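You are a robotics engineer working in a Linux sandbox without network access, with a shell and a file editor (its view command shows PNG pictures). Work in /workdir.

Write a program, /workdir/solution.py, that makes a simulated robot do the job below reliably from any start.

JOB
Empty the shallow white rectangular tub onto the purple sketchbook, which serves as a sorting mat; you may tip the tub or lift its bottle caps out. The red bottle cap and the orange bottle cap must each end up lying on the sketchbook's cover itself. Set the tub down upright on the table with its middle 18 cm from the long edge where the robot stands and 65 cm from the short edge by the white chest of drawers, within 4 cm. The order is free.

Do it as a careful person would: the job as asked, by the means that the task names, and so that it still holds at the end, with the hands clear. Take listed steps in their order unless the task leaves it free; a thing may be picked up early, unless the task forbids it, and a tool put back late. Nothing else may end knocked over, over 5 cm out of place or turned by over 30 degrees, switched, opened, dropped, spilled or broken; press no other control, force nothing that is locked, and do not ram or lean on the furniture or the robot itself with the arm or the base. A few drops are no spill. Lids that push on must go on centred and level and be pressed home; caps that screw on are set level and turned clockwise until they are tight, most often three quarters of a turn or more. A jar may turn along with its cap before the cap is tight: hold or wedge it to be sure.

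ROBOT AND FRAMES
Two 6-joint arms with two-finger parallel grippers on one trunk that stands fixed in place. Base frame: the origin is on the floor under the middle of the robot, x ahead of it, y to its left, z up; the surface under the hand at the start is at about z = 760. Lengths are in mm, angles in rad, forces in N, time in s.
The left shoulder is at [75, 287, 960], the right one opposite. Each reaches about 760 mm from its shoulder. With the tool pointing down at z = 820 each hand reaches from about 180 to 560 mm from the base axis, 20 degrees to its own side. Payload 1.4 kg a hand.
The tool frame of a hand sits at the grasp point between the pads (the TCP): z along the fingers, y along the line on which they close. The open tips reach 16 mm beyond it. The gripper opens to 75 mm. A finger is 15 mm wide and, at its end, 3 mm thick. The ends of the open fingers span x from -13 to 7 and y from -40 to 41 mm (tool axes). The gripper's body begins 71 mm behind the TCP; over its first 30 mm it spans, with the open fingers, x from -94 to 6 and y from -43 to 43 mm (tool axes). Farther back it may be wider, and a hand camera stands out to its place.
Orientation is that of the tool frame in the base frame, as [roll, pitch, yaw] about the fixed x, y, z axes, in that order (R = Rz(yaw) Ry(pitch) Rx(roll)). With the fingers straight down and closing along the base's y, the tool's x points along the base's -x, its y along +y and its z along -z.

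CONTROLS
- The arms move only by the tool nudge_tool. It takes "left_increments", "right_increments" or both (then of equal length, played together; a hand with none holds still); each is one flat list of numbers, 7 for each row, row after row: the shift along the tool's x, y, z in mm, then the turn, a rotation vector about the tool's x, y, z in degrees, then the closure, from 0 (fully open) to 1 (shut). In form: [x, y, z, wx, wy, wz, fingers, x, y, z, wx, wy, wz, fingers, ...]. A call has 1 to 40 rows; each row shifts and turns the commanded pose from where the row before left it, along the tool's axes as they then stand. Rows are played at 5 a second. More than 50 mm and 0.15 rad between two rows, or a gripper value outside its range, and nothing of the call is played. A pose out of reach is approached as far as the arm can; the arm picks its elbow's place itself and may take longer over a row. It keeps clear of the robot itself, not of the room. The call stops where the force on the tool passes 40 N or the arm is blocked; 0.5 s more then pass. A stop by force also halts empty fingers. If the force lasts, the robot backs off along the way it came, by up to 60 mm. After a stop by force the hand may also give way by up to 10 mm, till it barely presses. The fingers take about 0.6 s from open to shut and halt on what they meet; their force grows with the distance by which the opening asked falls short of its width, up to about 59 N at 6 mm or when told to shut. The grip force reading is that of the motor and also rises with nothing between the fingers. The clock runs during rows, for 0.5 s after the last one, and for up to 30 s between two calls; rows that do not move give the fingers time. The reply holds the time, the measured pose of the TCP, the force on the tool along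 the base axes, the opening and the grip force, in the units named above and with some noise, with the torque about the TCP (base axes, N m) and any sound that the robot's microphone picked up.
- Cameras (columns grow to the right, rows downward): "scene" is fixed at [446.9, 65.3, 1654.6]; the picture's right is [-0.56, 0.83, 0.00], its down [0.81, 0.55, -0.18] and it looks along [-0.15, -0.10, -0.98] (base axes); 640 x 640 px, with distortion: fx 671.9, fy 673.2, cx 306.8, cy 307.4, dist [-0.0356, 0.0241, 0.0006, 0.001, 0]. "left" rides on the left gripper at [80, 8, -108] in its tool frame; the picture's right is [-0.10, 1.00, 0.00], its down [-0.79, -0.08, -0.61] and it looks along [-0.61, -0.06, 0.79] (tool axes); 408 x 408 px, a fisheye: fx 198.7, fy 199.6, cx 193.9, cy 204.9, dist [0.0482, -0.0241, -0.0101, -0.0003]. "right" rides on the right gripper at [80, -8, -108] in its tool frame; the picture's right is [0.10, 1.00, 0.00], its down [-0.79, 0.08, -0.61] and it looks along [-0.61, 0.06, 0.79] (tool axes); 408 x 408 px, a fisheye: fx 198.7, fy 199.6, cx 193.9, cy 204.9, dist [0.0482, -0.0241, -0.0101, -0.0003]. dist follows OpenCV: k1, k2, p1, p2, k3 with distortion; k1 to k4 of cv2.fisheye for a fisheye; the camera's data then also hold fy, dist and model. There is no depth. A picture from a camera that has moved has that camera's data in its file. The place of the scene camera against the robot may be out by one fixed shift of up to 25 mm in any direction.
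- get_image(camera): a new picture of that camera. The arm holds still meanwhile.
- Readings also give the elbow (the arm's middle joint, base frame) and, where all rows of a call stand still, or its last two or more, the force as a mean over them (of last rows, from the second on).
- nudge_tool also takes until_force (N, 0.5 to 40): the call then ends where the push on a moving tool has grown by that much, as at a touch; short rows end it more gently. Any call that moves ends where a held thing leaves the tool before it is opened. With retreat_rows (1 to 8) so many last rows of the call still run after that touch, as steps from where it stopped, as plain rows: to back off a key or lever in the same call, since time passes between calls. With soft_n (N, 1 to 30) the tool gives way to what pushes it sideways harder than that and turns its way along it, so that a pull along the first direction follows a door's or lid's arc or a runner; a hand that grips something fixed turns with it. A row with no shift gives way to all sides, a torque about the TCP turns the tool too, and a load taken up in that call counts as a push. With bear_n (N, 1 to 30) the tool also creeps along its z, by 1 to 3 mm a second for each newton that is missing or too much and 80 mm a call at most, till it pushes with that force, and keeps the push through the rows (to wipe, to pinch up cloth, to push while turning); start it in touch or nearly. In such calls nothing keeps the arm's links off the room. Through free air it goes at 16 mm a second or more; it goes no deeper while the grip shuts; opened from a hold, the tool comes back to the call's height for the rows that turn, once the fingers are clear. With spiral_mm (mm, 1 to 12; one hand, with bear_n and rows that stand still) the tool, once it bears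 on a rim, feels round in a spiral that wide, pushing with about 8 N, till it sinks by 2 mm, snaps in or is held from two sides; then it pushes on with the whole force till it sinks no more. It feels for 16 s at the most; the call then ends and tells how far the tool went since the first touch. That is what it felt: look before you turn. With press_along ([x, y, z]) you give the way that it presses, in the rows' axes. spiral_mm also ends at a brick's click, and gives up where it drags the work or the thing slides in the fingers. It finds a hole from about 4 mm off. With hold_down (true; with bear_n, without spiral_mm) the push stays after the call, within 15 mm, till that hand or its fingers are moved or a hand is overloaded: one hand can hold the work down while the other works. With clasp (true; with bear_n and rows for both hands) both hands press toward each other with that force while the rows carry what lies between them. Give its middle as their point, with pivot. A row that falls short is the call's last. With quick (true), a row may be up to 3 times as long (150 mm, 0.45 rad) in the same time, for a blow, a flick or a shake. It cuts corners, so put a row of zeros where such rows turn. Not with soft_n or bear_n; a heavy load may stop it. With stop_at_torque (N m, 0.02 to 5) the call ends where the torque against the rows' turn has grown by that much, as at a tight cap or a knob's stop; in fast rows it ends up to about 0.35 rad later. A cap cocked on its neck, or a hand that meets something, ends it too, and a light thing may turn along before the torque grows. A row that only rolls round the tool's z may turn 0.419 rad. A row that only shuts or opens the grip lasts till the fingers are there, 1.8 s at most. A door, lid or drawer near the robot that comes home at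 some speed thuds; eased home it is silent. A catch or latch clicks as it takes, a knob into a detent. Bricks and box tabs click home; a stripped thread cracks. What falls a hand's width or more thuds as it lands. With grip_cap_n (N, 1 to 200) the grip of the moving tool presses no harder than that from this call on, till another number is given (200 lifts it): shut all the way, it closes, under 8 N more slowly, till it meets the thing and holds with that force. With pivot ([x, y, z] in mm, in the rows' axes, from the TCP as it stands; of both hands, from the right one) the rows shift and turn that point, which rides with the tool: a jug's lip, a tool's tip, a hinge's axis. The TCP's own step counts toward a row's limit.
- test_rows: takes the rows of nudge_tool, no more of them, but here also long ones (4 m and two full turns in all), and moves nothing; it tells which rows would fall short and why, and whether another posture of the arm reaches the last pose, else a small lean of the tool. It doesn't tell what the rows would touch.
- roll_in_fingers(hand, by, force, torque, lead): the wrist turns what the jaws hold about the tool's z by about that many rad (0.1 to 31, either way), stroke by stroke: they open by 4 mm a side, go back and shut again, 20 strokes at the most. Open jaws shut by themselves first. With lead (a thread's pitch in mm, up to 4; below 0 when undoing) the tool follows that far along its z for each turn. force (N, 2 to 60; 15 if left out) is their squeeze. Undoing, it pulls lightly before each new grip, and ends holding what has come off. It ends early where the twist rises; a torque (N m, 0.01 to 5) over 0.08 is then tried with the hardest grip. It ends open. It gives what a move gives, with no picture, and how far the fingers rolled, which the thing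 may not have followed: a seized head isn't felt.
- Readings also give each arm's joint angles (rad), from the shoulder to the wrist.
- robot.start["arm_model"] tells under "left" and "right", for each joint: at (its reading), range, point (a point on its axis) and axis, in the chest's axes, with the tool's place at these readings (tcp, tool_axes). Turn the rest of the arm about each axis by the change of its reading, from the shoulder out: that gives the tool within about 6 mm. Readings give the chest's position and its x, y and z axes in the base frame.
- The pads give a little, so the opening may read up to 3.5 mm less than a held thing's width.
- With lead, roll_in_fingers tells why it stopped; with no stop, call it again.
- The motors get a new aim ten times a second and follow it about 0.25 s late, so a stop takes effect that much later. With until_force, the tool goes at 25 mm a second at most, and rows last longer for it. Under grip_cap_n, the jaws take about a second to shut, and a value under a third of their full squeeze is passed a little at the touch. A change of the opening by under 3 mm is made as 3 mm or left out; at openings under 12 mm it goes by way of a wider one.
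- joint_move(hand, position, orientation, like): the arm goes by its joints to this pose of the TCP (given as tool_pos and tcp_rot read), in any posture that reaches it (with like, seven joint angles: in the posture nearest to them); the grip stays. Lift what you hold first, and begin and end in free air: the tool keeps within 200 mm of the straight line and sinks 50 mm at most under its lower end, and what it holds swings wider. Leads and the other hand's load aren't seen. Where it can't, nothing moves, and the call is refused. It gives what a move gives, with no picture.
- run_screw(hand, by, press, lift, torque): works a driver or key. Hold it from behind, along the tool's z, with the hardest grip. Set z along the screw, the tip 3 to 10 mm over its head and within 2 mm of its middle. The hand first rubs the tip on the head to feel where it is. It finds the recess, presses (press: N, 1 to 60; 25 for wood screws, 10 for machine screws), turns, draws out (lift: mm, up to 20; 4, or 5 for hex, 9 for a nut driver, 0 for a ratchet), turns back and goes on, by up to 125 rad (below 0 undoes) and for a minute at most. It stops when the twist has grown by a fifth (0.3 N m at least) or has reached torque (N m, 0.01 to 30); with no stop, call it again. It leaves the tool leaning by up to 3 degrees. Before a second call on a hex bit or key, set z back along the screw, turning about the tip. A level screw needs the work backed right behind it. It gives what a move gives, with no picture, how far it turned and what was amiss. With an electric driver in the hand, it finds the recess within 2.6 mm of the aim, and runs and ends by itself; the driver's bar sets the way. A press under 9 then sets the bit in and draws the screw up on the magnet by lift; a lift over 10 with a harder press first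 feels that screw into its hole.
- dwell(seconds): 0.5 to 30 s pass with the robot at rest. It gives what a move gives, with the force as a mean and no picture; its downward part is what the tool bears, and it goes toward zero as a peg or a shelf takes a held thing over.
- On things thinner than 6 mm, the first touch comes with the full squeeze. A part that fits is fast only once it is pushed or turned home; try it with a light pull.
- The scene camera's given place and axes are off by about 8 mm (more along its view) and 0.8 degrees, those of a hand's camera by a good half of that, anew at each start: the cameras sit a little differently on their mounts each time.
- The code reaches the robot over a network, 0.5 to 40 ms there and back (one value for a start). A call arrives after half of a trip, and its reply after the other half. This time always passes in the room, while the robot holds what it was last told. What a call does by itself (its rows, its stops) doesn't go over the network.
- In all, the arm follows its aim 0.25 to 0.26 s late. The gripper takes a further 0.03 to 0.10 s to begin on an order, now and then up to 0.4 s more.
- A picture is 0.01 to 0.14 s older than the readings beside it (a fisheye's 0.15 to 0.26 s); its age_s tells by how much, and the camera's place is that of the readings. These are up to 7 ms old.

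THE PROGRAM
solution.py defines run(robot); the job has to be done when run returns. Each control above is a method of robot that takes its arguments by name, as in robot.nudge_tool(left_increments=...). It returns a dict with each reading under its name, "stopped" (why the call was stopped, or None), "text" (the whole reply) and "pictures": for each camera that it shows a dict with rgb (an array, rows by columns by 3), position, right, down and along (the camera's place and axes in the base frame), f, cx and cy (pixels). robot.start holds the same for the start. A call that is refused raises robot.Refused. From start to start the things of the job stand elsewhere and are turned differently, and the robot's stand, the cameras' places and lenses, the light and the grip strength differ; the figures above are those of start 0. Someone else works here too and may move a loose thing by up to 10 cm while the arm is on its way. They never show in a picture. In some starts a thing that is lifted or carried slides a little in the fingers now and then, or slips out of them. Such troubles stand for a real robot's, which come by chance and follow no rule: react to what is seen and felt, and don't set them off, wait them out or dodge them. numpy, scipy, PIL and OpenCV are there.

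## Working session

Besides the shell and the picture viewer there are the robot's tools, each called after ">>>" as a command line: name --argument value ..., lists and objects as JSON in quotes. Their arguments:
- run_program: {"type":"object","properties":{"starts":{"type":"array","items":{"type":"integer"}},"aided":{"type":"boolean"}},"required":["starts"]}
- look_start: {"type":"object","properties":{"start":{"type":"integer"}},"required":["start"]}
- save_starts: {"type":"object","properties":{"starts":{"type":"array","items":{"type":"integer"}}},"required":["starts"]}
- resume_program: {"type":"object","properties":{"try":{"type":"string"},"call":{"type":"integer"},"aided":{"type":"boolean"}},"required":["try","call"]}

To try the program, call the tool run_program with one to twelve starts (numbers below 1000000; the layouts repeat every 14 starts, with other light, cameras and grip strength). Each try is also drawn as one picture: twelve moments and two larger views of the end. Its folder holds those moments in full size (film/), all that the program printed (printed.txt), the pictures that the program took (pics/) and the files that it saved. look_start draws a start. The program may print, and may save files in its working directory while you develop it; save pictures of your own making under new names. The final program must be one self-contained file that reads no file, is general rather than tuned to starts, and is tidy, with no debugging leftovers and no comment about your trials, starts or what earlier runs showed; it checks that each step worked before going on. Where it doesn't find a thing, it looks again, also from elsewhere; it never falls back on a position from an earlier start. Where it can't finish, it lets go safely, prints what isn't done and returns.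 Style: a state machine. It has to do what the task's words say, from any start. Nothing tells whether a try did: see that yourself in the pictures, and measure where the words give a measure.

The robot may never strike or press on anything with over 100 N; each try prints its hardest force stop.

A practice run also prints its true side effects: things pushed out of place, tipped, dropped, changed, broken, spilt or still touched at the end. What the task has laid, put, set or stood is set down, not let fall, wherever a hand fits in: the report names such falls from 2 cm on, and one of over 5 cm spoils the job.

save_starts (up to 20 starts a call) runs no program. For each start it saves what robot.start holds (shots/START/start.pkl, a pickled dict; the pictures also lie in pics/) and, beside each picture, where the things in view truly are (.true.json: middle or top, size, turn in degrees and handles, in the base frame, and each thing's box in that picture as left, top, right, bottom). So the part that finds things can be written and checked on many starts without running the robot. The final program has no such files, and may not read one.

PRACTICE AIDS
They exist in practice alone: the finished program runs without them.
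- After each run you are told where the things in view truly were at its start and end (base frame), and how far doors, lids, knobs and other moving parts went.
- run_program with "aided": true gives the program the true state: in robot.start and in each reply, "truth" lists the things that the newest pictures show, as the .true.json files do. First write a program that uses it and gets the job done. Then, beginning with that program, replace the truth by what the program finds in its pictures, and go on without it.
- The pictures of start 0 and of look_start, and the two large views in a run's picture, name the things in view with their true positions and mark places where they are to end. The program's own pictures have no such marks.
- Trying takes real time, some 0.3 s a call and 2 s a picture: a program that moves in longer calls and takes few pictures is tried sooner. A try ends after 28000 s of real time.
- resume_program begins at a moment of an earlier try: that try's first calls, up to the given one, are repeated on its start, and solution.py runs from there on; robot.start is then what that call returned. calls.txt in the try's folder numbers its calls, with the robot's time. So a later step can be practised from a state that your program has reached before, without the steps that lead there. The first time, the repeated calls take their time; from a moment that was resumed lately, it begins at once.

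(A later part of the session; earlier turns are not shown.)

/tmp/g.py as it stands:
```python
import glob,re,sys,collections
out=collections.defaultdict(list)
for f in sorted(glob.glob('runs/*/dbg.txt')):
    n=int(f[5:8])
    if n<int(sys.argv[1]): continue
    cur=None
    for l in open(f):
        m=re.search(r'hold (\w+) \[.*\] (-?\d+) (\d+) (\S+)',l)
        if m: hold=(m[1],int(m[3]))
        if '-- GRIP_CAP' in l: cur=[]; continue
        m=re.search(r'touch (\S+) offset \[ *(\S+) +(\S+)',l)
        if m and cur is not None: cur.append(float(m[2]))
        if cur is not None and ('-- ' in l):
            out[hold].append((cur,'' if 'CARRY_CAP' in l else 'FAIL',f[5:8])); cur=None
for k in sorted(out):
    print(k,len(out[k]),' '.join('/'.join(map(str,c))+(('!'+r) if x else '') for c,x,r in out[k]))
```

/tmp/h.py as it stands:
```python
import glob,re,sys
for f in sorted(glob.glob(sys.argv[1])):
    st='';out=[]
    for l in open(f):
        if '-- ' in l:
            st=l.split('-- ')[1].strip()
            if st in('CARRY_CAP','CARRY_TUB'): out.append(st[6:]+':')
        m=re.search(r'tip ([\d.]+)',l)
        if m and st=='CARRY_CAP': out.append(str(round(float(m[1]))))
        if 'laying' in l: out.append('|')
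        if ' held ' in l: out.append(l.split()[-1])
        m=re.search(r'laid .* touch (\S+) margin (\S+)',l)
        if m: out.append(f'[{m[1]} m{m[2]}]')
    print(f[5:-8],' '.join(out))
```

>>> run_program --starts '[21,22,23,24,25,26,27,28,29,30]'

```text
start 21: the program ran to its end; ended at 140 s after 101 calls; force stops 0; side effects: none; picture: runs/021_start21/film.png
truly, at the start (base frame, mm): bottle cap middle [420.0, 160.0, 768.0], turned -90.0 degrees; sketchbook middle [614.0, 174.0, 766.0], turned -176.0 degrees; bottle cap middle [430.0, 100.0, 770.0], turned -90.0 degrees; cap tub middle [430.0, 130.0, 775.0], turned -90.0 degrees; craft table top [680.0, -200.0, 760.0], turned -90.0 degrees; bottle cap middle [620.0, 0.0, 766.0], turned -90.0 degrees; violet paint jar middle [655.0, -217.0, 779.0], turned -98.0 degrees; postcard-size canvas board middle [615.0, 425.0, 762.0], turned -95.0 degrees; grass painting middle [661.0, -201.0, 760.0], its own corners [[587.0, -97.0, 760.0], [590.0, -308.0, 760.0], [738.0, -305.0, 760.0], [737.0, -95.0, 760.0]], 100% lying open; wide flat paintbrush middle [613.0, -321.0, 794.0], turned 66.0 degrees; paint jar lid middle [690.0, 15.0, 765.0], turned -70.0 degrees; mixing cup middle [633.0, -287.0, 775.0], turned -90.0 degrees
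truly, at the end (base frame, mm): bottle cap middle [581.0, 213.0, 779.0], turned -59.0 degrees; sketchbook middle [614.0, 174.0, 766.0], turned -176.0 degrees; bottle cap middle [586.0, 132.0, 781.0], turned -48.0 degrees; cap tub middle [460.0, -96.0, 775.0], turned -91.0 degrees; craft table top [680.0, -200.0, 760.0], turned -90.0 degrees; wide flat paintbrush middle [613.0, -321.0, 794.0], turned 66.0 degrees; postcard-size canvas board middle [615.0, 425.0, 762.0], turned -95.0 degrees; mixing cup middle [633.0, -287.0, 775.0], turned -90.0 degrees; pen drawer middle [504.0, 180.0, 656.0], slid to 0.0 (shut 0.0, open 320.0); violet paint jar middle [655.0, -217.0, 779.0], turned -98.0 degrees; spare paint drawer middle [503.0, -580.0, 656.0], slid to 0.0 (shut 0.0, open 320.0)
truly, parts that move: desk fan speed dial turns from 0 (shut) to 120 (open) degrees: 0 at the start, 0 to 0 on the way, 0 at the end; desk fan vanes turns from 0 (shut) to 180 (open) degrees: 0 at the start, 0 to 0 on the way, 0 at the end; pen drawer slides from 0 (shut) to 320 (open) mm: 0 at the start, 0 to 0 on the way, 0 at the end; spare paint drawer slides from 0 (shut) to 320 (open) mm: 0 at the start, 0 to 0 on the way, 0 at the end
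the tub's place is at [456. -97.]
done: both caps lie on the sketchbook, the tub stands 5 mm from its place

start 22: the program ran to its end; ended at 147 s after 109 calls; force stops 0; side effects: none; picture: runs/021_start22/film.png
truly, at the start (base frame, mm): bottle cap middle [420.0, 60.0, 768.0], turned -90.0 degrees; sketchbook middle [616.0, 54.0, 766.0], turned 94.0 degrees; bottle cap middle [430.0, 0.0, 770.0], turned -90.0 degrees; cap tub middle [430.0, 30.0, 775.0], turned -90.0 degrees; craft table top [680.0, -300.0, 760.0], turned -90.0 degrees; bottle cap middle [620.0, -100.0, 766.0], turned -90.0 degrees; postcard-size canvas board middle [615.0, 325.0, 762.0], turned -95.0 degrees; violet paint jar middle [655.0, -317.0, 779.0], turned -98.0 degrees; grass painting middle [661.0, -301.0, 760.0], its own corners [[587.0, -197.0, 760.0], [590.0, -408.0, 760.0], [738.0, -405.0, 760.0], [737.0, -195.0, 760.0]], 100% lying open; wide flat paintbrush middle [613.0, -421.0, 794.0], turned 66.0 degrees; paint jar lid middle [690.0, -85.0, 765.0], turned -70.0 degrees; mixing cup middle [633.0, -387.0, 775.0], turned -90.0 degrees; pen cap middle [725.0, 293.0, 766.0], turned 5.0 degrees; paint jar lid middle [765.0, -115.0, 794.0], turned -80.0 degrees; white paint jar middle [765.0, -115.0, 779.0], turned -80.0 degrees; sketch pen middle [720.0, 346.0, 765.0], turned 5.0 degrees
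truly, at the end (base frame, mm): bottle cap middle [556.0, 84.0, 779.0], turned -114.0 degrees; sketchbook middle [616.0, 54.0, 766.0], turned 94.0 degrees; bottle cap middle [561.0, 21.0, 781.0], turned -79.0 degrees; cap tub middle [462.0, -196.0, 775.0], turned -89.0 degrees; craft table top [680.0, -300.0, 760.0], turned -90.0 degrees; wide flat paintbrush middle [613.0, -421.0, 794.0], turned 66.0 degrees; postcard-size canvas board middle [615.0, 325.0, 762.0], turned -95.0 degrees; mixing cup middle [633.0, -387.0, 775.0], turned -90.0 degrees; violet paint jar middle [655.0, -317.0, 779.0], turned -98.0 degrees; grass painting middle [661.0, -301.0, 760.0], its own corners [[587.0, -197.0, 760.0], [590.0, -408.0, 760.0], [738.0, -405.0, 760.0], [737.0, -195.0, 760.0]], 100% lying open
truly, parts that move: desk fan speed dial turns from 0 (shut) to 120 (open) degrees: 0 at the start, 0 to 0 on the way, 0 at the end
the tub's place is at [ 458. -197.]
done: both caps lie on the sketchbook, the tub stands 3 mm from its place

start 23: the program ran to its end; ended at 151 s after 110 calls; force stops 0; side effects: none; picture: runs/021_start23/film.png
truly, at the start (base frame, mm): bottle cap middle [420.0, 110.0, 768.0], turned -90.0 degrees; sketchbook middle [603.0, 95.0, 766.0], turned -89.0 degrees; bottle cap middle [430.0, 50.0, 770.0], turned -90.0 degrees; cap tub middle [430.0, 80.0, 775.0], turned -90.0 degrees; craft table top [680.0, -250.0, 760.0], turned -90.0 degrees; bottle cap middle [620.0, -50.0, 766.0], turned -90.0 degrees; violet paint jar middle [655.0, -267.0, 779.0], turned -98.0 degrees; grass painting middle [661.0, -251.0, 760.0], its own corners [[587.0, -147.0, 760.0], [590.0, -358.0, 760.0], [738.0, -355.0, 760.0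], [737.0, -145.0, 760.0]], 100% lying open; wide flat paintbrush middle [613.0, -371.0, 794.0], turned 66.0 degrees; paint jar lid middle [690.0, -35.0, 765.0], turned -70.0 degrees; mixing cup middle [633.0, -337.0, 775.0], turned -90.0 degrees
truly, at the end (base frame, mm): bottle cap middle [548.0, 120.0, 779.0], turned -62.0 degrees; sketchbook middle [603.0, 95.0, 766.0], turned -89.0 degrees; bottle cap middle [550.0, 61.0, 781.0], turned -55.0 degrees; cap tub middle [465.0, -159.0, 775.0], turned -91.0 degrees; craft table top [680.0, -250.0, 760.0], turned -90.0 degrees; wide flat paintbrush middle [613.0, -371.0, 794.0], turned 66.0 degrees; postcard-size canvas board middle [615.0, 375.0, 762.0], turned -95.0 degrees; mixing cup middle [633.0, -337.0, 775.0], turned -90.0 degrees; pen drawer middle [504.0, 130.0, 656.0], slid to 0.0 (shut 0.0, open 320.0); violet paint jar middle [655.0, -267.0, 779.0], turned -98.0 degrees
truly, parts that move: pen drawer slides from 0 (shut) to 320 (open) mm: 0 at the start, 0 to 0 on the way, 0 at the end; desk fan speed dial turns from 0 (shut) to 120 (open) degrees: 0 at the start, 0 to 0 on the way, 0 at the end
the tub's place is at [ 460. -157.]
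done: both caps lie on the sketchbook, the tub stands 2 mm from its place

start 24: the program ran to its end; ended at 138 s after 105 calls; force stops 0; side effects: none; picture: runs/021_start24/film.png
truly, at the start (base frame, mm): bottle cap middle [320.0, 110.0, 768.0], turned -90.0 degrees; sketchbook middle [526.0, 121.0, 766.0], turned 3.0 degrees; bottle cap middle [330.0, 50.0, 770.0], turned -90.0 degrees; cap tub middle [330.0, 80.0, 775.0], turned -90.0 degrees; craft table top [580.0, -250.0, 760.0], turned -90.0 degrees; bottle cap middle [520.0, -50.0, 766.0], turned -90.0 degrees; postcard-size canvas board middle [515.0, 375.0, 762.0], turned -95.0 degrees; violet paint jar middle [555.0, -267.0, 779.0], turned -98.0 degrees; grass painting middle [561.0, -251.0, 760.0], its own corners [[487.0, -147.0, 760.0], [490.0, -358.0, 760.0], [638.0, -355.0, 760.0], [637.0, -145.0, 760.0]], 100% lying open; paint jar lid middle [590.0, -35.0, 765.0], turned -70.0 degrees; wide flat paintbrush middle [513.0, -371.0, 794.0], turned 66.0 degrees; mixing cup middle [533.0, -337.0, 775.0], turned -90.0 degrees; pen cap middle [625.0, 343.0, 766.0], turned 5.0 degrees; paint jar lid middle [665.0, -65.0, 794.0], turned -80.0 degrees; white paint jar middle [665.0, -65.0, 779.0], turned -80.0 degrees; sketch pen middle [620.0, 396.0, 765.0], turned 5.0 degrees
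truly, at the end (base frame, mm): bottle cap middle [501.0, 181.0, 779.0], turned -75.0 degrees; sketchbook middle [526.0, 121.0, 766.0], turned 3.0 degrees; bottle cap middle [505.0, 96.0, 781.0], turned -35.0 degrees; cap tub middle [356.0, -156.0, 775.0], turned -90.0 degrees; craft table top [580.0, -250.0, 760.0], turned -90.0 degrees; wide flat paintbrush middle [513.0, -371.0, 794.0], turned 66.0 degrees; postcard-size canvas board middle [515.0, 375.0, 762.0], turned -95.0 degrees; mixing cup middle [533.0, -337.0, 775.0], turned -90.0 degrees; violet paint jar middle [555.0, -267.0, 779.0], turned -98.0 degrees; grass painting middle [561.0, -251.0, 760.0], its own corners [[487.0, -147.0, 760.0], [490.0, -358.0, 760.0], [638.0, -355.0, 760.0], [637.0, -145.0, 760.0]], 100% lying open; pen cap middle [625.0, 343.0, 766.0], turned 5.0 degrees; sketch pen middle [620.0, 396.0, 765.0], turned 5.0 degrees; spare mixing cup middle [560.0, -555.0, 775.0], turned -50.0 degrees; bottle cap middle [520.0, -50.0, 766.0], turned -90.0 degrees
truly, parts that move: desk fan speed dial turns from 0 (shut) to 120 (open) degrees: 0 at the start, 0 to 0 on the way, 0 at the end
the tub's place is at [ 354. -148.]
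done: both caps lie on the sketchbook, the tub stands 9 mm from its place

start 25: the program ran to its end; ended at 144 s after 105 calls; force stops 0; side effects: none; picture: runs/021_start25/film.png
truly, at the start (base frame, mm): bottle cap middle [370.0, 110.0, 768.0], turned -90.0 degrees; sketchbook middle [577.0, 123.0, 766.0], turned 165.0 degrees; bottle cap middle [380.0, 50.0, 770.0], turned -90.0 degrees; cap tub middle [380.0, 80.0, 775.0], turned -90.0 degrees; craft table top [630.0, -250.0, 760.0], turned -90.0 degrees; bottle cap middle [570.0, -50.0, 766.0], turned -90.0 degrees; violet paint jar middle [605.0, -267.0, 779.0], turned -98.0 degrees; grass painting middle [611.0, -251.0, 760.0], its own corners [[537.0, -147.0, 760.0], [540.0, -358.0, 760.0], [688.0, -355.0, 760.0], [687.0, -145.0, 760.0]], 100% lying open; wide flat paintbrush middle [563.0, -371.0, 794.0], turned 66.0 degrees; mixing cup middle [583.0, -337.0, 775.0], turned -90.0 degrees; paint jar lid middle [640.0, -35.0, 765.0], turned -70.0 degrees; postcard-size canvas board middle [565.0, 375.0, 762.0], turned -95.0 degrees
truly, at the end (base frame, mm): bottle cap middle [561.0, 157.0, 779.0], turned -105.0 degrees; sketchbook middle [577.0, 123.0, 766.0], turned 165.0 degrees; bottle cap middle [547.0, 93.0, 781.0], turned -43.0 degrees; cap tub middle [412.0, -145.0, 775.0], turned -90.0 degrees; craft table top [630.0, -250.0, 760.0], turned -90.0 degrees; wide flat paintbrush middle [563.0, -371.0, 794.0], turned 66.0 degrees; postcard-size canvas board middle [565.0, 375.0, 762.0], turned -95.0 degrees; mixing cup middle [583.0, -337.0, 775.0], turned -90.0 degrees; violet paint jar middle [605.0, -267.0, 779.0], turned -98.0 degrees; grass painting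 middle [611.0, -251.0, 760.0], its own corners [[537.0, -147.0, 760.0], [540.0, -358.0, 760.0], [688.0, -355.0, 760.0], [687.0, -145.0, 760.0]], 100% lying open; spare mixing cup middle [610.0, -555.0, 775.0], turned -50.0 degrees
truly, parts that move: pen drawer slides from 0 (shut) to 320 (open) mm: 0 at the start, 0 to 0 on the way, 0 at the end; desk fan speed dial turns from 0 (shut) to 120 (open) degrees: 0 at the start, 0 to 0 on the way, 0 at the end
the tub's place is at [ 403. -151.]
done: both caps lie on the sketchbook, the tub stands 4 mm from its place

start 26: the program ran to its end; ended at 150 s after 111 calls; force stops 0; side effects: none; picture: runs/021_start26/film.png
truly, at the start (base frame, mm): bottle cap middle [370.0, 60.0, 768.0], turned -90.0 degrees; sketchbook middle [597.0, 101.0, 766.0], turned 1.0 degrees; bottle cap middle [380.0, 0.0, 770.0], turned -90.0 degrees; cap tub middle [380.0, 30.0, 775.0], turned -90.0 degrees; craft table top [630.0, -300.0, 760.0], turned -90.0 degrees; bottle cap middle [570.0, -100.0, 766.0], turned -90.0 degrees; paint jar lid middle [640.0, -85.0, 765.0], turned -70.0 degrees; violet paint jar middle [605.0, -317.0, 779.0], turned -98.0 degrees; grass painting middle [611.0, -301.0, 760.0], its own corners [[537.0, -197.0, 760.0], [540.0, -408.0, 760.0], [688.0, -405.0, 760.0], [687.0, -195.0, 760.0]], 100% lying open; postcard-size canvas board middle [565.0, 325.0, 762.0], turned -95.0 degrees; mixing cup middle [583.0, -387.0, 775.0], turned -90.0 degrees; wide flat paintbrush middle [563.0, -421.0, 794.0], turned 66.0 degrees; paint jar lid middle [715.0, -115.0, 794.0], turned -80.0 degrees; white paint jar middle [715.0, -115.0, 779.0], turned -80.0 degrees
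truly, at the end (base frame, mm): bottle cap middle [578.0, 151.0, 779.0], turned -58.0 degrees; sketchbook middle [597.0, 101.0, 766.0], turned 1.0 degrees; bottle cap middle [579.0, 86.0, 781.0], turned -65.0 degrees; cap tub middle [405.0, -217.0, 775.0], turned -92.0 degrees; craft table top [630.0, -300.0, 760.0], turned -90.0 degrees; wide flat paintbrush middle [563.0, -421.0, 794.0], turned 66.0 degrees; postcard-size canvas board middle [565.0, 325.0, 762.0], turned -95.0 degrees; mixing cup middle [583.0, -387.0, 775.0], turned -90.0 degrees; violet paint jar middle [605.0, -317.0, 779.0], turned -98.0 degrees; grass painting middle [611.0, -301.0, 760.0], its own corners [[537.0, -197.0, 760.0], [540.0, -408.0, 760.0], [688.0, -405.0, 760.0], [687.0, -195.0, 760.0]], 100% lying open; bottle cap middle [570.0, -100.0, 766.0], turned -90.0 degrees; sketch pen middle [670.0, 346.0, 765.0], turned 5.0 degrees
truly, parts that move: pen drawer slides from 0 (shut) to 320 (open) mm: 0 at the start, 0 to 0 on the way, 0 at the end; desk fan speed dial turns from 0 (shut) to 120 (open) degrees: 0 at the start, 0 to 0 on the way, 0 at the end; desk fan vanes turns from 0 (shut) to 180 (open) degrees: 0 at the start, 0 to 0 on the way, 0 at the end
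the tub's place is at [ 407. -207.]
done: both caps lie on the sketchbook, the tub stands 2 mm from its place

start 27: the program ran to its end; ended at 144 s after 107 calls; force stops 0; side effects: none; picture: runs/021_start27/film.png
truly, at the start (base frame, mm): bottle cap middle [370.0, 110.0, 768.0], turned -90.0 degrees; sketchbook middle [584.0, 117.0, 766.0], turned -179.0 degrees; bottle cap middle [380.0, 50.0, 770.0], turned -90.0 degrees; cap tub middle [380.0, 80.0, 775.0], turned -90.0 degrees; craft table top [630.0, -250.0, 760.0], turned -90.0 degrees; bottle cap middle [570.0, -50.0, 766.0], turned -90.0 degrees; postcard-size canvas board middle [565.0, 375.0, 762.0], turned -95.0 degrees; paint jar lid middle [640.0, -35.0, 765.0], turned -70.0 degrees; violet paint jar middle [605.0, -267.0, 779.0], turned -98.0 degrees; grass painting middle [611.0, -250.0, 760.0], its own corners [[537.0, -147.0, 760.0], [540.0, -358.0, 760.0], [688.0, -354.0, 760.0], [687.0, -145.0, 760.0]], 100% lying open; pen cap middle [675.0, 343.0, 766.0], turned 5.0 degrees; mixing cup middle [583.0, -337.0, 775.0], turned -90.0 degrees; wide flat paintbrush middle [563.0, -371.0, 794.0], turned 66.0 degrees; paint jar lid middle [715.0, -65.0, 794.0], turned -80.0 degrees; sketch pen middle [670.0, 396.0, 765.0], turned 5.0 degrees; white paint jar middle [715.0, -65.0, 779.0], turned -80.0 degrees
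truly, at the end (base frame, mm): bottle cap middle [549.0, 158.0, 779.0], turned -107.0 degrees; sketchbook middle [584.0, 118.0, 766.0], turned -179.0 degrees; bottle cap middle [550.0, 78.0, 781.0], turned -56.0 degrees; cap tub middle [409.0, -136.0, 775.0], turned -90.0 degrees; craft table top [630.0, -250.0, 760.0], turned -90.0 degrees; wide flat paintbrush middle [563.0, -371.0, 794.0], turned 66.0 degrees; postcard-size canvas board middle [565.0, 375.0, 762.0], turned -95.0 degrees; mixing cup middle [583.0, -337.0, 775.0], turned -90.0 degrees; violet paint jar middle [605.0, -267.0, 779.0], turned -98.0 degrees; grass painting middle [611.0, -250.0, 760.0], its own corners [[537.0, -147.0, 760.0], [540.0, -358.0, 760.0], [688.0, -354.0, 760.0], [687.0, -145.0, 760.0]], 100% lying open; spare mixing cup middle [610.0, -555.0, 775.0], turned -50.0 degrees
truly, parts that move: pen drawer slides from 0 (shut) to 320 (open) mm: 0 at the start, 0 to 0 on the way, 0 at the end; desk fan speed dial turns from 0 (shut) to 120 (open) degrees: 0 at the start, 0 to 0 on the way, 0 at the end
the tub's place is at [ 408. -139.]
done: both caps lie on the sketchbook, the tub stands 6 mm from its place

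start 28: the program ran to its end; ended at 153 s after 114 calls; force stops 0; side effects: none; picture: runs/021_start28/film.png
truly, at the start (base frame, mm): bottle cap middle [370.0, 60.0, 768.0], turned -90.0 degrees; sketchbook middle [581.0, 72.0, 766.0], turned 171.0 degrees; bottle cap middle [380.0, 0.0, 770.0], turned -90.0 degrees; cap tub middle [380.0, 30.0, 775.0], turned -90.0 degrees; craft table top [630.0, -300.0, 760.0], turned -90.0 degrees; bottle cap middle [570.0, -100.0, 766.0], turned -90.0 degrees; paint jar lid middle [640.0, -85.0, 765.0], turned -70.0 degrees; violet paint jar middle [605.0, -317.0, 779.0], turned -98.0 degrees; grass painting middle [611.0, -301.0, 760.0], its own corners [[537.0, -197.0, 760.0], [540.0, -408.0, 760.0], [688.0, -405.0, 760.0], [687.0, -195.0, 760.0]], 100% lying open; wide flat paintbrush middle [563.0, -421.0, 794.0], turned 66.0 degrees; mixing cup middle [583.0, -387.0, 775.0], turned -90.0 degrees; paint jar lid middle [715.0, -115.0, 794.0], turned -80.0 degrees; white paint jar middle [715.0, -115.0, 779.0], turned -80.0 degrees
truly, at the end (base frame, mm): bottle cap middle [556.0, 129.0, 779.0], turned -110.0 degrees; sketchbook middle [581.0, 72.0, 766.0], turned 172.0 degrees; bottle cap middle [550.0, 60.0, 781.0], turned -66.0 degrees; cap tub middle [411.0, -204.0, 775.0], turned -90.0 degrees; craft table top [630.0, -300.0, 760.0], turned -90.0 degrees; wide flat paintbrush middle [563.0, -421.0, 794.0], turned 66.0 degrees; postcard-size canvas board middle [565.0, 325.0, 762.0], turned -95.0 degrees; mixing cup middle [583.0, -387.0, 775.0], turned -90.0 degrees; violet paint jar middle [605.0, -317.0, 779.0], turned -98.0 degrees; grass painting middle [611.0, -301.0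, 760.0], its own corners [[537.0, -197.0, 760.0], [540.0, -408.0, 760.0], [688.0, -405.0, 760.0], [687.0, -195.0, 760.0]], 100% lying open; bottle cap middle [570.0, -100.0, 766.0], turned -90.0 degrees; sketch pen middle [670.0, 346.0, 765.0], turned 5.0 degrees
truly, parts that move: pen drawer slides from 0 (shut) to 320 (open) mm: 0 at the start, 0 to 0 on the way, 0 at the end; desk fan speed dial turns from 0 (shut) to 120 (open) degrees: 0 at the start, 0 to 0 on the way, 0 at the end; desk fan vanes turns from 0 (shut) to 180 (open) degrees: 0 at the start, 0 to 0 on the way, 0 at the end
the tub's place is at [ 406. -201.]
done: both caps lie on the sketchbook, the tub stands 9 mm from its place

start 29: the program ran to its end; ended at 136 s after 105 calls; force stops 0; side effects: none; picture: runs/021_start29/film.png
truly, at the start (base frame, mm): bottle cap middle [320.0, 60.0, 768.0], turned -90.0 degrees; sketchbook middle [546.0, 107.0, 766.0], turned -178.0 degrees; bottle cap middle [330.0, 0.0, 770.0], turned -90.0 degrees; cap tub middle [330.0, 30.0, 775.0], turned -90.0 degrees; craft table top [580.0, -300.0, 760.0], turned -90.0 degrees; bottle cap middle [520.0, -100.0, 766.0], turned -90.0 degrees; postcard-size canvas board middle [515.0, 325.0, 762.0], turned -95.0 degrees; paint jar lid middle [590.0, -85.0, 765.0], turned -70.0 degrees; violet paint jar middle [555.0, -317.0, 779.0], turned -98.0 degrees; grass painting middle [561.0, -301.0, 760.0], its own corners [[487.0, -197.0, 760.0], [490.0, -408.0, 760.0], [638.0, -405.0, 760.0], [637.0, -195.0, 760.0]], 100% lying open; mixing cup middle [533.0, -387.0, 775.0], turned -90.0 degrees; paint jar lid middle [665.0, -115.0, 794.0], turned -80.0 degrees; wide flat paintbrush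 middle [513.0, -421.0, 794.0], turned 66.0 degrees; pen cap middle [625.0, 293.0, 766.0], turned 5.0 degrees; white paint jar middle [665.0, -115.0, 779.0], turned -80.0 degrees; sketch pen middle [620.0, 346.0, 765.0], turned 5.0 degrees
truly, at the end (base frame, mm): bottle cap middle [508.0, 164.0, 779.0], turned -61.0 degrees; sketchbook middle [546.0, 107.0, 766.0], turned -178.0 degrees; bottle cap middle [512.0, 84.0, 781.0], turned -46.0 degrees; cap tub middle [357.0, -207.0, 775.0], turned -89.0 degrees; craft table top [580.0, -300.0, 760.0], turned -90.0 degrees; wide flat paintbrush middle [513.0, -421.0, 794.0], turned 66.0 degrees; postcard-size canvas board middle [515.0, 325.0, 762.0], turned -95.0 degrees; mixing cup middle [533.0, -387.0, 775.0], turned -90.0 degrees; violet paint jar middle [555.0, -317.0, 779.0], turned -98.0 degrees; grass painting middle [561.0, -301.0, 760.0], its own corners [[487.0, -197.0, 760.0], [490.0, -408.0, 760.0], [638.0, -405.0, 760.0], [637.0, -195.0, 760.0]], 100% lying open; bottle cap middle [520.0, -100.0, 766.0], turned -90.0 degrees; sketch pen middle [620.0, 346.0, 765.0], turned 5.0 degrees; pen cap middle [625.0, 293.0, 766.0], turned 5.0 degrees; spare mixing cup middle [560.0, -605.0, 775.0], turned -50.0 degrees
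truly, parts that move: desk fan speed dial turns from 0 (shut) to 120 (open) degrees: 0 at the start, 0 to 0 on the way, 0 at the end
the tub's place is at [ 358. -197.]
done: both caps lie on the sketchbook, the tub stands 0 mm from its place

start 30: the program ran to its end; ended at 146 s after 109 calls; force stops 0; side effects: none; picture: runs/021_start30/film.png
truly, at the start (base frame, mm): bottle cap middle [320.0, 160.0, 768.0], turned -90.0 degrees; sketchbook middle [523.0, 185.0, 766.0], turned 164.0 degrees; bottle cap middle [330.0, 100.0, 770.0], turned -90.0 degrees; cap tub middle [330.0, 130.0, 775.0], turned -90.0 degrees; craft table top [580.0, -200.0, 760.0], turned -90.0 degrees; bottle cap middle [520.0, 0.0, 766.0], turned -90.0 degrees; postcard-size canvas board middle [515.0, 425.0, 762.0], turned -95.0 degrees; paint jar lid middle [590.0, 15.0, 765.0], turned -70.0 degrees; violet paint jar middle [555.0, -217.0, 779.0], turned -98.0 degrees; grass painting middle [561.0, -201.0, 760.0], its own corners [[487.0, -97.0, 760.0], [490.0, -308.0, 760.0], [638.0, -305.0, 760.0], [637.0, -95.0, 760.0]], 100% lying open; mixing cup middle [533.0, -287.0, 775.0], turned -90.0 degrees; wide flat paintbrush middle [513.0, -321.0, 794.0], turned 66.0 degrees; pen cap middle [625.0, 393.0, 766.0], turned 5.0 degrees; paint jar lid middle [665.0, -15.0, 794.0], turned -80.0 degrees; white paint jar middle [665.0, -15.0, 779.0], turned -80.0 degrees; sketch pen middle [620.0, 446.0, 765.0], turned 5.0 degrees
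truly, at the end (base frame, mm): bottle cap middle [494.0, 185.0, 779.0], turned -104.0 degrees; sketchbook middle [523.0, 185.0, 766.0], turned 164.0 degrees; bottle cap middle [515.0, 260.0, 781.0], turned -35.0 degrees; cap tub middle [358.0, -99.0, 775.0], turned -90.0 degrees; craft table top [580.0, -200.0, 760.0], turned -90.0 degrees; wide flat paintbrush middle [513.0, -321.0, 794.0], turned 66.0 degrees; postcard-size canvas board middle [515.0, 425.0, 762.0], turned -95.0 degrees; mixing cup middle [533.0, -287.0, 775.0], turned -90.0 degrees; violet paint jar middle [555.0, -217.0, 779.0], turned -98.0 degrees; grass painting middle [561.0, -201.0, 760.0], its own corners [[487.0, -97.0, 760.0], [490.0, -308.0, 760.0], [638.0, -305.0, 760.0], [637.0, -95.0, 760.0]], 100% lying open; spare mixing cup middle [560.0, -505.0, 775.0], turned -50.0 degrees; pen cap middle [625.0, 393.0, 766.0], turned 5.0 degrees; sketch pen middle [620.0, 446.0, 765.0], turned 5.0 degrees; round paintbrush middle [572.0, -600.0, 771.0], turned 0.0 degrees
truly, parts that move: desk fan speed dial turns from 0 (shut) to 120 (open) degrees: 0 at the start, 0 to 0 on the way, 0 at the end
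the tub's place is at [ 355. -106.]
done: both caps lie on the sketchbook, the tub stands 8 mm from its place
```

```bash
cd /workdir && python3 /tmp/h.py 'runs/021*/dbg.txt'; python3 /tmp/g.py 21; grep -h -E ' held | set | pinch ' runs/021*/dbg.txt | cut -c12-80 | paste - - - - | cut -c1-200; grep -h -E 'TEXT|STOP' runs/021*/dbg.txt | head
```

```text
021_start21 CAP: 800 807 | 813 807 [0.9 m46.0] CAP: 799 808 | 812 810 [0.9 m47.0] TUB: 12.9 9.2
021_start22 CAP: 798 807 | 812 808 [0.9 m42.0] CAP: 797 807 | 813 800 813 804 [0.7 m44.0] TUB: 18.9 12.0
021_start23 CAP: 799 806 | 816 800 808 [0.6 m43.0] CAP: 798 808 | 812 806 [0.6 m50.0] TUB: 19.2 16.3
021_start24 CAP: 801 807 | 810 [0.1 m42.0] CAP: 803 805 | 810 [2.5 m48.0] TUB: 18.2 14.7
021_start25 CAP: 802 807 | 810 [0.3 m51.0] CAP: 799 807 | 810 808 [0.1 m54.0] TUB: 19.9 15.1
021_start26 CAP: 801 806 | 812 808 [-0.6 m52.0] CAP: 799 807 | 816 791 817 805 [0.8 m51.0] TUB: 19.2 15.5
021_start27 CAP: 801 808 | 812 807 [1.7 m42.0] CAP: 799 807 | 810 806 [1.8 m41.0] TUB: 19.2 13.2
021_start28 CAP: 800 807 | 813 806 [-0.3 m44.0] CAP: 798 807 | 811 807 [-0.4 m45.0] TUB: 19.1 14.5
021_start29 CAP: 801 808 | 809 [0.2 m39.0] CAP: 800 806 | 808 [1.7 m41.0] TUB: 22.4 19.0
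021_start30 CAP: 803 807 | 810 809 [0.9 m48.0] CAP: 803 806 | 810 [0.2 m32.0] TUB: 20.4 16.1
('left', 15) 14 2.0 0.9 1.4 -1.7 2.3 0.8 1.9 2.8 3.1 4.0/1.8 1.2 0.4 1.8 0.6
('left', 22) 6 1.6 4.8/2.1 3.6 2.8 3.8/2.4 1.3
pinch 1.1 9.1 [438. 140.] [0.72 0.06] -1.4	held [0.72 0.  ] [0.72 0.06] 12.9	held [0.71 0.01] [0.72 0.06] 9.2	set -10.0
pinch 0.8 8.5 [425.  29.] [0.83 0.  ] -1.5	held [0.83 0.  ] [0.83 0.  ] 18.9	held [0.82 0.  ] [0.83 0.  ] 12.0	set -5.9
pinch 1.3 11.0 [431.  95.] [0.86 0.01] -1.6	held [0.85 0.01] [0.86 0.01] 19.2	held [0.85 0.02] [0.86 0.01] 16.3	set -6.3
pinch 1.2 7.6 [334.  89.] [0.83 0.  ] 0.4	held [0.83 0.01] [0.83 0.  ] 18.2	held [0.85 0.02] [0.83 0.  ] 14.7	set -6.0
pinch 1.0 11.0 [381.  73.] [0.84 0.02] -0.1	held [0.85 0.04] [0.84 0.02] 19.9	held [0.86 0.01] [0.84 0.02] 15.1	set -3.1
pinch 1.0 10.0 [380.  46.] [0.84 0.  ] -0.9	held [0.85 0.  ] [0.84 0.  ] 19.2	held [0.84 0.01] [0.84 0.  ] 15.5	set -5.0
pinch 1.1 9.6 [392.  77.] [0.83 0.03] -1.2	held [0.83 0.1 ] [0.83 0.03] 19.2	held [0.83 0.07] [0.83 0.03] 13.2	set -4.4
pinch 1.0 9.4 [374.  36.] [0.85 0.05] -1.1	held [0.85 0.07] [0.85 0.05] 19.1	held [0.85 0.06] [0.85 0.05] 14.5	set -4.3
pinch 1.0 10.5 [339.  49.] [0.87 0.  ] -1.2	held [0.88 0.09] [0.87 0.  ] 22.4	held [0.88 0.05] [0.87 0.  ] 19.0	set -1.7
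pinch 0.9 9.0 [331. 120.] [0.86 0.04] -0.9	held [0.87 0.04] [0.86 0.04] 20.4	held [0.86 0.03] [0.86 0.04] 16.1	set -2.3
```

View /workdir/runs/021_start26/film.png

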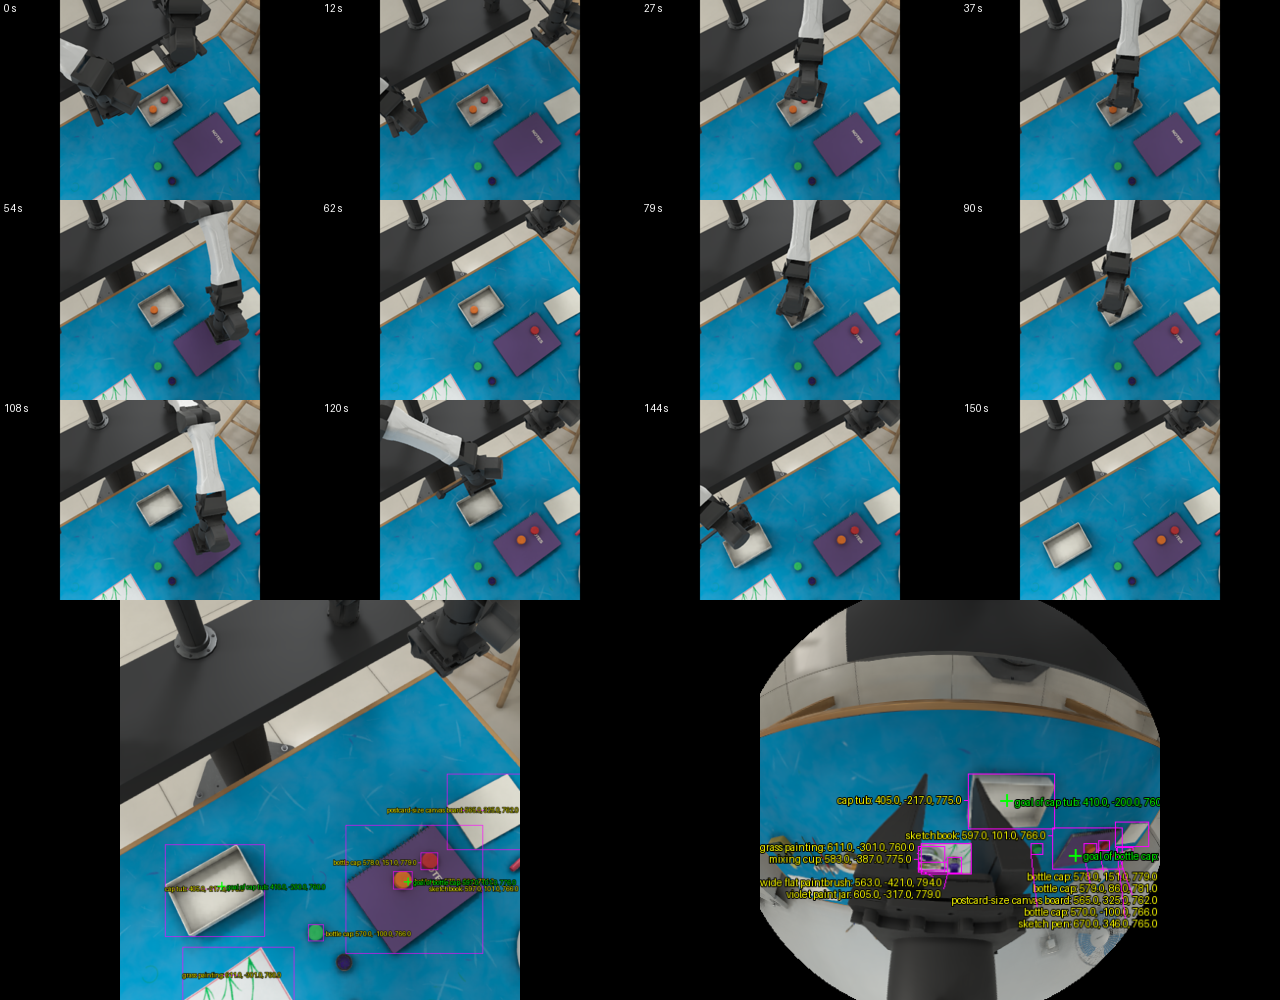

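```bash
cd /workdir && grep -A30 'APPROACH_TUB' runs/021_start21/dbg.txt | cut -c1-175; grep -A16 'laying' runs/021_start26/dbg.txt | tail -18| cut -c1-175; grep -A16 'CARRY_TUB' runs/021_start27/dbg.txt | cut -c1-175
```

```text
 73   99.4 -- APPROACH_TUB
 73   99.4    hold right [389. 135.] 89 22 34.0
 74  105.2        r aim [388.8 130.8 835.5] read-aim [ 1.2 -2.5  5.4] tip 823.4 open 75.0 F [3.5, 3.3, 0.3]
 75  106.3        r aim [388.8 130.8 835.5] read-aim [ 1.5 -1.   4.4] tip 822.4 open 34.0 F [0.4, 0.8, 0.8]
 76  106.3    measured True [('tub', [439.2, 139.0], 88, 760.0, '')] [-0.7 -0.7  0. ] -3.1
 76  106.3 -- GRIP_TUB
 77  107.9        r aim [387.5 136.8 830.5] read-aim [ 1.4 -3.3  5.1] tip 815.1 open 34.0 F [-3.4, -4.7, -0.7]
 78  110.0        r aim [386.2 140.1 821.5] read-aim [ 2.4 -2.5  7. ] tip 808.0 open 34.0 F [-2.3, -2.7, 1.0]
 79  111.3        r aim [387.5 136.8 790.5] read-aim [1.9 0.5 9.1] tip 779.1 open 34.0 F [-0.2, 0.2, 2.1]
 80  113.3        r aim [385.7 136.3 781.5] read-aim [2.1 0.1 8.1] tip 769.1 open 34.0 F [0.8, 0.7, 1.2]
 81  116.0        r aim [385.7 136.3 781.5] read-aim [ 0.5 -1.1  3.1] tip 764.1 open 1.1 F [2.0, 2.0, 1.1]
 82  116.0 pinch 1.1 9.1 [438. 140.] [0.72 0.06] -1.4
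 82  116.0 -- CARRY_TUB
 83  117.2        r aim [386.2 135.2 804.6] read-aim [ -2.1  -5.3 -11.6] tip 772.5 open 1.1 F [4.5, 5.1, -3.1]
 84  118.7        r aim [386.2 135.2 816.2] read-aim [ -2.8  -5.3 -13.7] tip 782.0 open 1.1 F [-0.6, -0.1, -2.9]
 85  118.7 held [0.72 0.  ] [0.72 0.06] 12.9
 86  121.1        r aim [395.5  16.8 804.6] read-aim [-2.6 -2.2 -5.8] tip 778.3 open 1.1 F [5.6, 3.8, -1.2]
 87  121.1 held [0.71 0.01] [0.72 0.06] 9.2
 88  123.5        r aim [ 404.8 -101.6  804.6] read-aim [-1.9 -1.2 -4.7] tip 779.4 open 1.1 F [4.3, 2.4, -1.6]
 88  123.5 -- SET_TUB
 89  125.0        r aim [ 404.8 -101.6  785.6] read-aim [ 0.8 -0.3  5. ] tip 770.1 open 1.1 F [-0.1, 0.5, 2.2]
 90  126.0        r aim [ 404.8 -101.6  781.6] read-aim [ 1.1 -0.1  4.1] tip 765.2 open 1.1 F [-0.9, 0.0, 1.5]
 91  126.9        r aim [ 404.8 -101.6  777.6] read-aim [ 1.8 -0.   4.8] tip 761.9 open 1.1 F [0.4, -0.2, 1.3]
 92  127.8        r aim [ 404.8 -101.6  773.6] read-aim [ 1.6 -0.   5.8] tip 758.9 open 1.1 F [-1.4, -0.2, 1.9]
 93  128.8        r aim [ 404.8 -101.6  769.6] read-aim [ 1.6 -0.   9.7] tip 758.8 open 1.1 F [-0.5, -0.7, 4.3]
 94  129.7        r aim [ 404.8 -101.6  765.6] read-aim [ 1.7 -0.1 13.5] tip 758.6 open 1.1 F [-1.3, -0.5, 7.8]
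 95  130.6        r aim [ 404.8 -101.6  774.1] read-aim [ 1.9 -0.3  5.5] tip 759.1 open 1.1 F [-0.1, 0.1, 1.5]
 95  130.6 set -10.0
 96  131.7        r aim [ 404.8 -101.6  774.1] read-aim [ 1.9 -0.1  5.3] tip 758.9 open 34.0 F [0.1, 0.3, 2.0]
 97  133.7        r aim [ 406.7 -101.7  838.5] read-aim [-2.8 -2.2 -7. ] tip 811.0 open 34.0 F [-1.1, -0.2, -2.5]
 98  135.0        r aim [ 406.7 -101.7  845.6] read-aim [-2.9 -2.5 -8. ] tip 817.1 open 34.0 F [-0.4, 0.5, -2.2]
--
 73   90.8    laying True [572.  95.] -22 22
 74   94.2        l aim [568.2  96.5 820.1] read-aim [ 3.  -4.9  8.7] tip 815.7 open 30.3 F [5.3, -1.7, 2.5]
 75   96.4        l aim [565.2 101.4 811.4] read-aim [-2.7 -1.4 -7.1] tip 791.2 open 30.3 F [2.8, -1.9, 0.1]
 76   99.3        l aim [570.8  98.  827.2] read-aim [ 0.5 -1.7  2.8] tip 816.9 open 30.3 F [-5.0, 2.3, 0.6]
 77  101.4        l aim [567.7  98.2 817.3] read-aim [-0.1 -1.1  0.7] tip 804.9 open 30.3 F [2.8, -1.6, 1.2]
 78  101.4    measured True [('sketchbook', [600.0, 102.7], 93, 760.0, '')] [-0.8 -5.4  0. ] 4.4
 78  101.4 -- LAY_CAP
 79  103.7        l aim [567.7  98.2 782.1] read-aim [ 3.3 -2.4  8.3] tip 777.3 open 30.3 F [-1.1, 0.6, 2.8]
 80  104.7        l aim [567.7  98.2 778.1] read-aim [ 3.6 -2.2  8.9] tip 773.9 open 30.3 F [-0.8, -0.1, 2.6]
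 81  105.6        l aim [567.7  98.2 774.1] read-aim [ 5.2 -2.8 12.7] tip 773.7 open 30.3 F [-0.7, 0.5, 2.6]
 82  106.5        l aim [567.7  98.2 781.8] read-aim [ 5.3 -2.8  5.1] tip 773.8 open 30.3 F [-6.5, 2.1, 0.2]
 82  106.5 laid orange cap [578.  93. 780.] touch 0.8 margin 51.0
 83  107.7        l aim [567.7  98.2 781.8] read-aim [ 3.4 -2.3  5. ] tip 773.7 open 47.3 F [-5.3, 2.6, 0.7]
 84  109.4        l aim [571.1  95.9 831.1] read-aim [ 2.5 -0.8 -1.2] tip 816.8 open 47.3 F [9.8, -3.4, 0.4]
 84  109.4 -- SURVEY
 85  112.7        l aim [260.  340.  945.6] read-aim [ 4.1 -3.5  0.4] tip 934.4 open 47.3 F [4.3, -0.1, 0.6]
 86  112.7    measured False [('tub', [378.7, 39.6], 88, 760.0, ''), ('sketchbook', [604.2, 111.3], 91, 760.0, ''), ('red cap', [583.2, 166.4], 0, 773.0, ''), ('orange cap', [
 90  122.3 -- CARRY_TUB
 91  123.7        r aim [341.1  70.  806.2] read-aim [ -2.9  -4.3 -10.8] tip 777.8 open 1.1 F [-0.4, -0.9, -2.1]
 92  125.2        r aim [341.1  70.  816.9] read-aim [ -2.4  -4.2 -10.5] tip 788.8 open 1.1 F [0.9, -0.7, -1.8]
 93  125.2 held [0.83 0.1 ] [0.83 0.03] 19.2
 94  127.4        r aim [349.2 -38.  806.2] read-aim [-0.4 -1.  -5.8] tip 782.8 open 1.1 F [3.0, 2.8, -1.0]
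 95  127.4 held [0.83 0.07] [0.83 0.03] 13.2
 96  129.6        r aim [ 357.4 -146.   806.2] read-aim [-1.4 -1.1 -5.2] tip 783.3 open 1.1 F [2.0, 1.6, -1.7]
 96  129.6 -- SET_TUB
 97  131.1        r aim [ 357.4 -146.   783.2] read-aim [1.2 0.5 2.8] tip 768.3 open 1.1 F [-0.2, 1.0, 2.7]
 98  132.1        r aim [ 357.4 -146.   779.2] read-aim [2.3 1.8 3.9] tip 765.4 open 1.1 F [0.8, -0.3, 1.7]
 99  133.0        r aim [ 357.4 -146.   775.2] read-aim [2.7 2.3 7.5] tip 765.0 open 1.1 F [-0.5, 0.2, 5.5]
100  133.9        r aim [ 357.4 -146.   771.2] read-aim [ 2.6  2.5 11.5] tip 765.0 open 1.1 F [-0.5, -0.9, 9.6]
101  134.8        r aim [ 357.4 -146.   777.7] read-aim [2.7 2.5 5.2] tip 765.2 open 1.1 F [-0.3, 0.5, 3.8]
101  134.8 set -4.4
102  135.9        r aim [ 357.4 -146.   777.7] read-aim [1.6 1.6 2.7] tip 762.7 open 34.2 F [-1.4, 0.8, 1.8]
103  137.7        r aim [ 359.  -144.4  835.7] read-aim [-4.1 -1.6 -6.2] tip 811.8 open 34.2 F [-2.3, -1.6, -1.4]
104  138.8        r aim [ 359.  -144.4  841.9] read-aim [-4.1 -2.4 -6.9] tip 817.3 open 34.2 F [0.1, 0.4, -2.3]
```

```bash
cd /workdir && grep -h -E ' held | pinch ' runs/021_start2[179]/dbg.txt | awk '{print $1}' | tr '\n' ' '
```

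```text
82 85 87 90 93 95 89 92 94 
```

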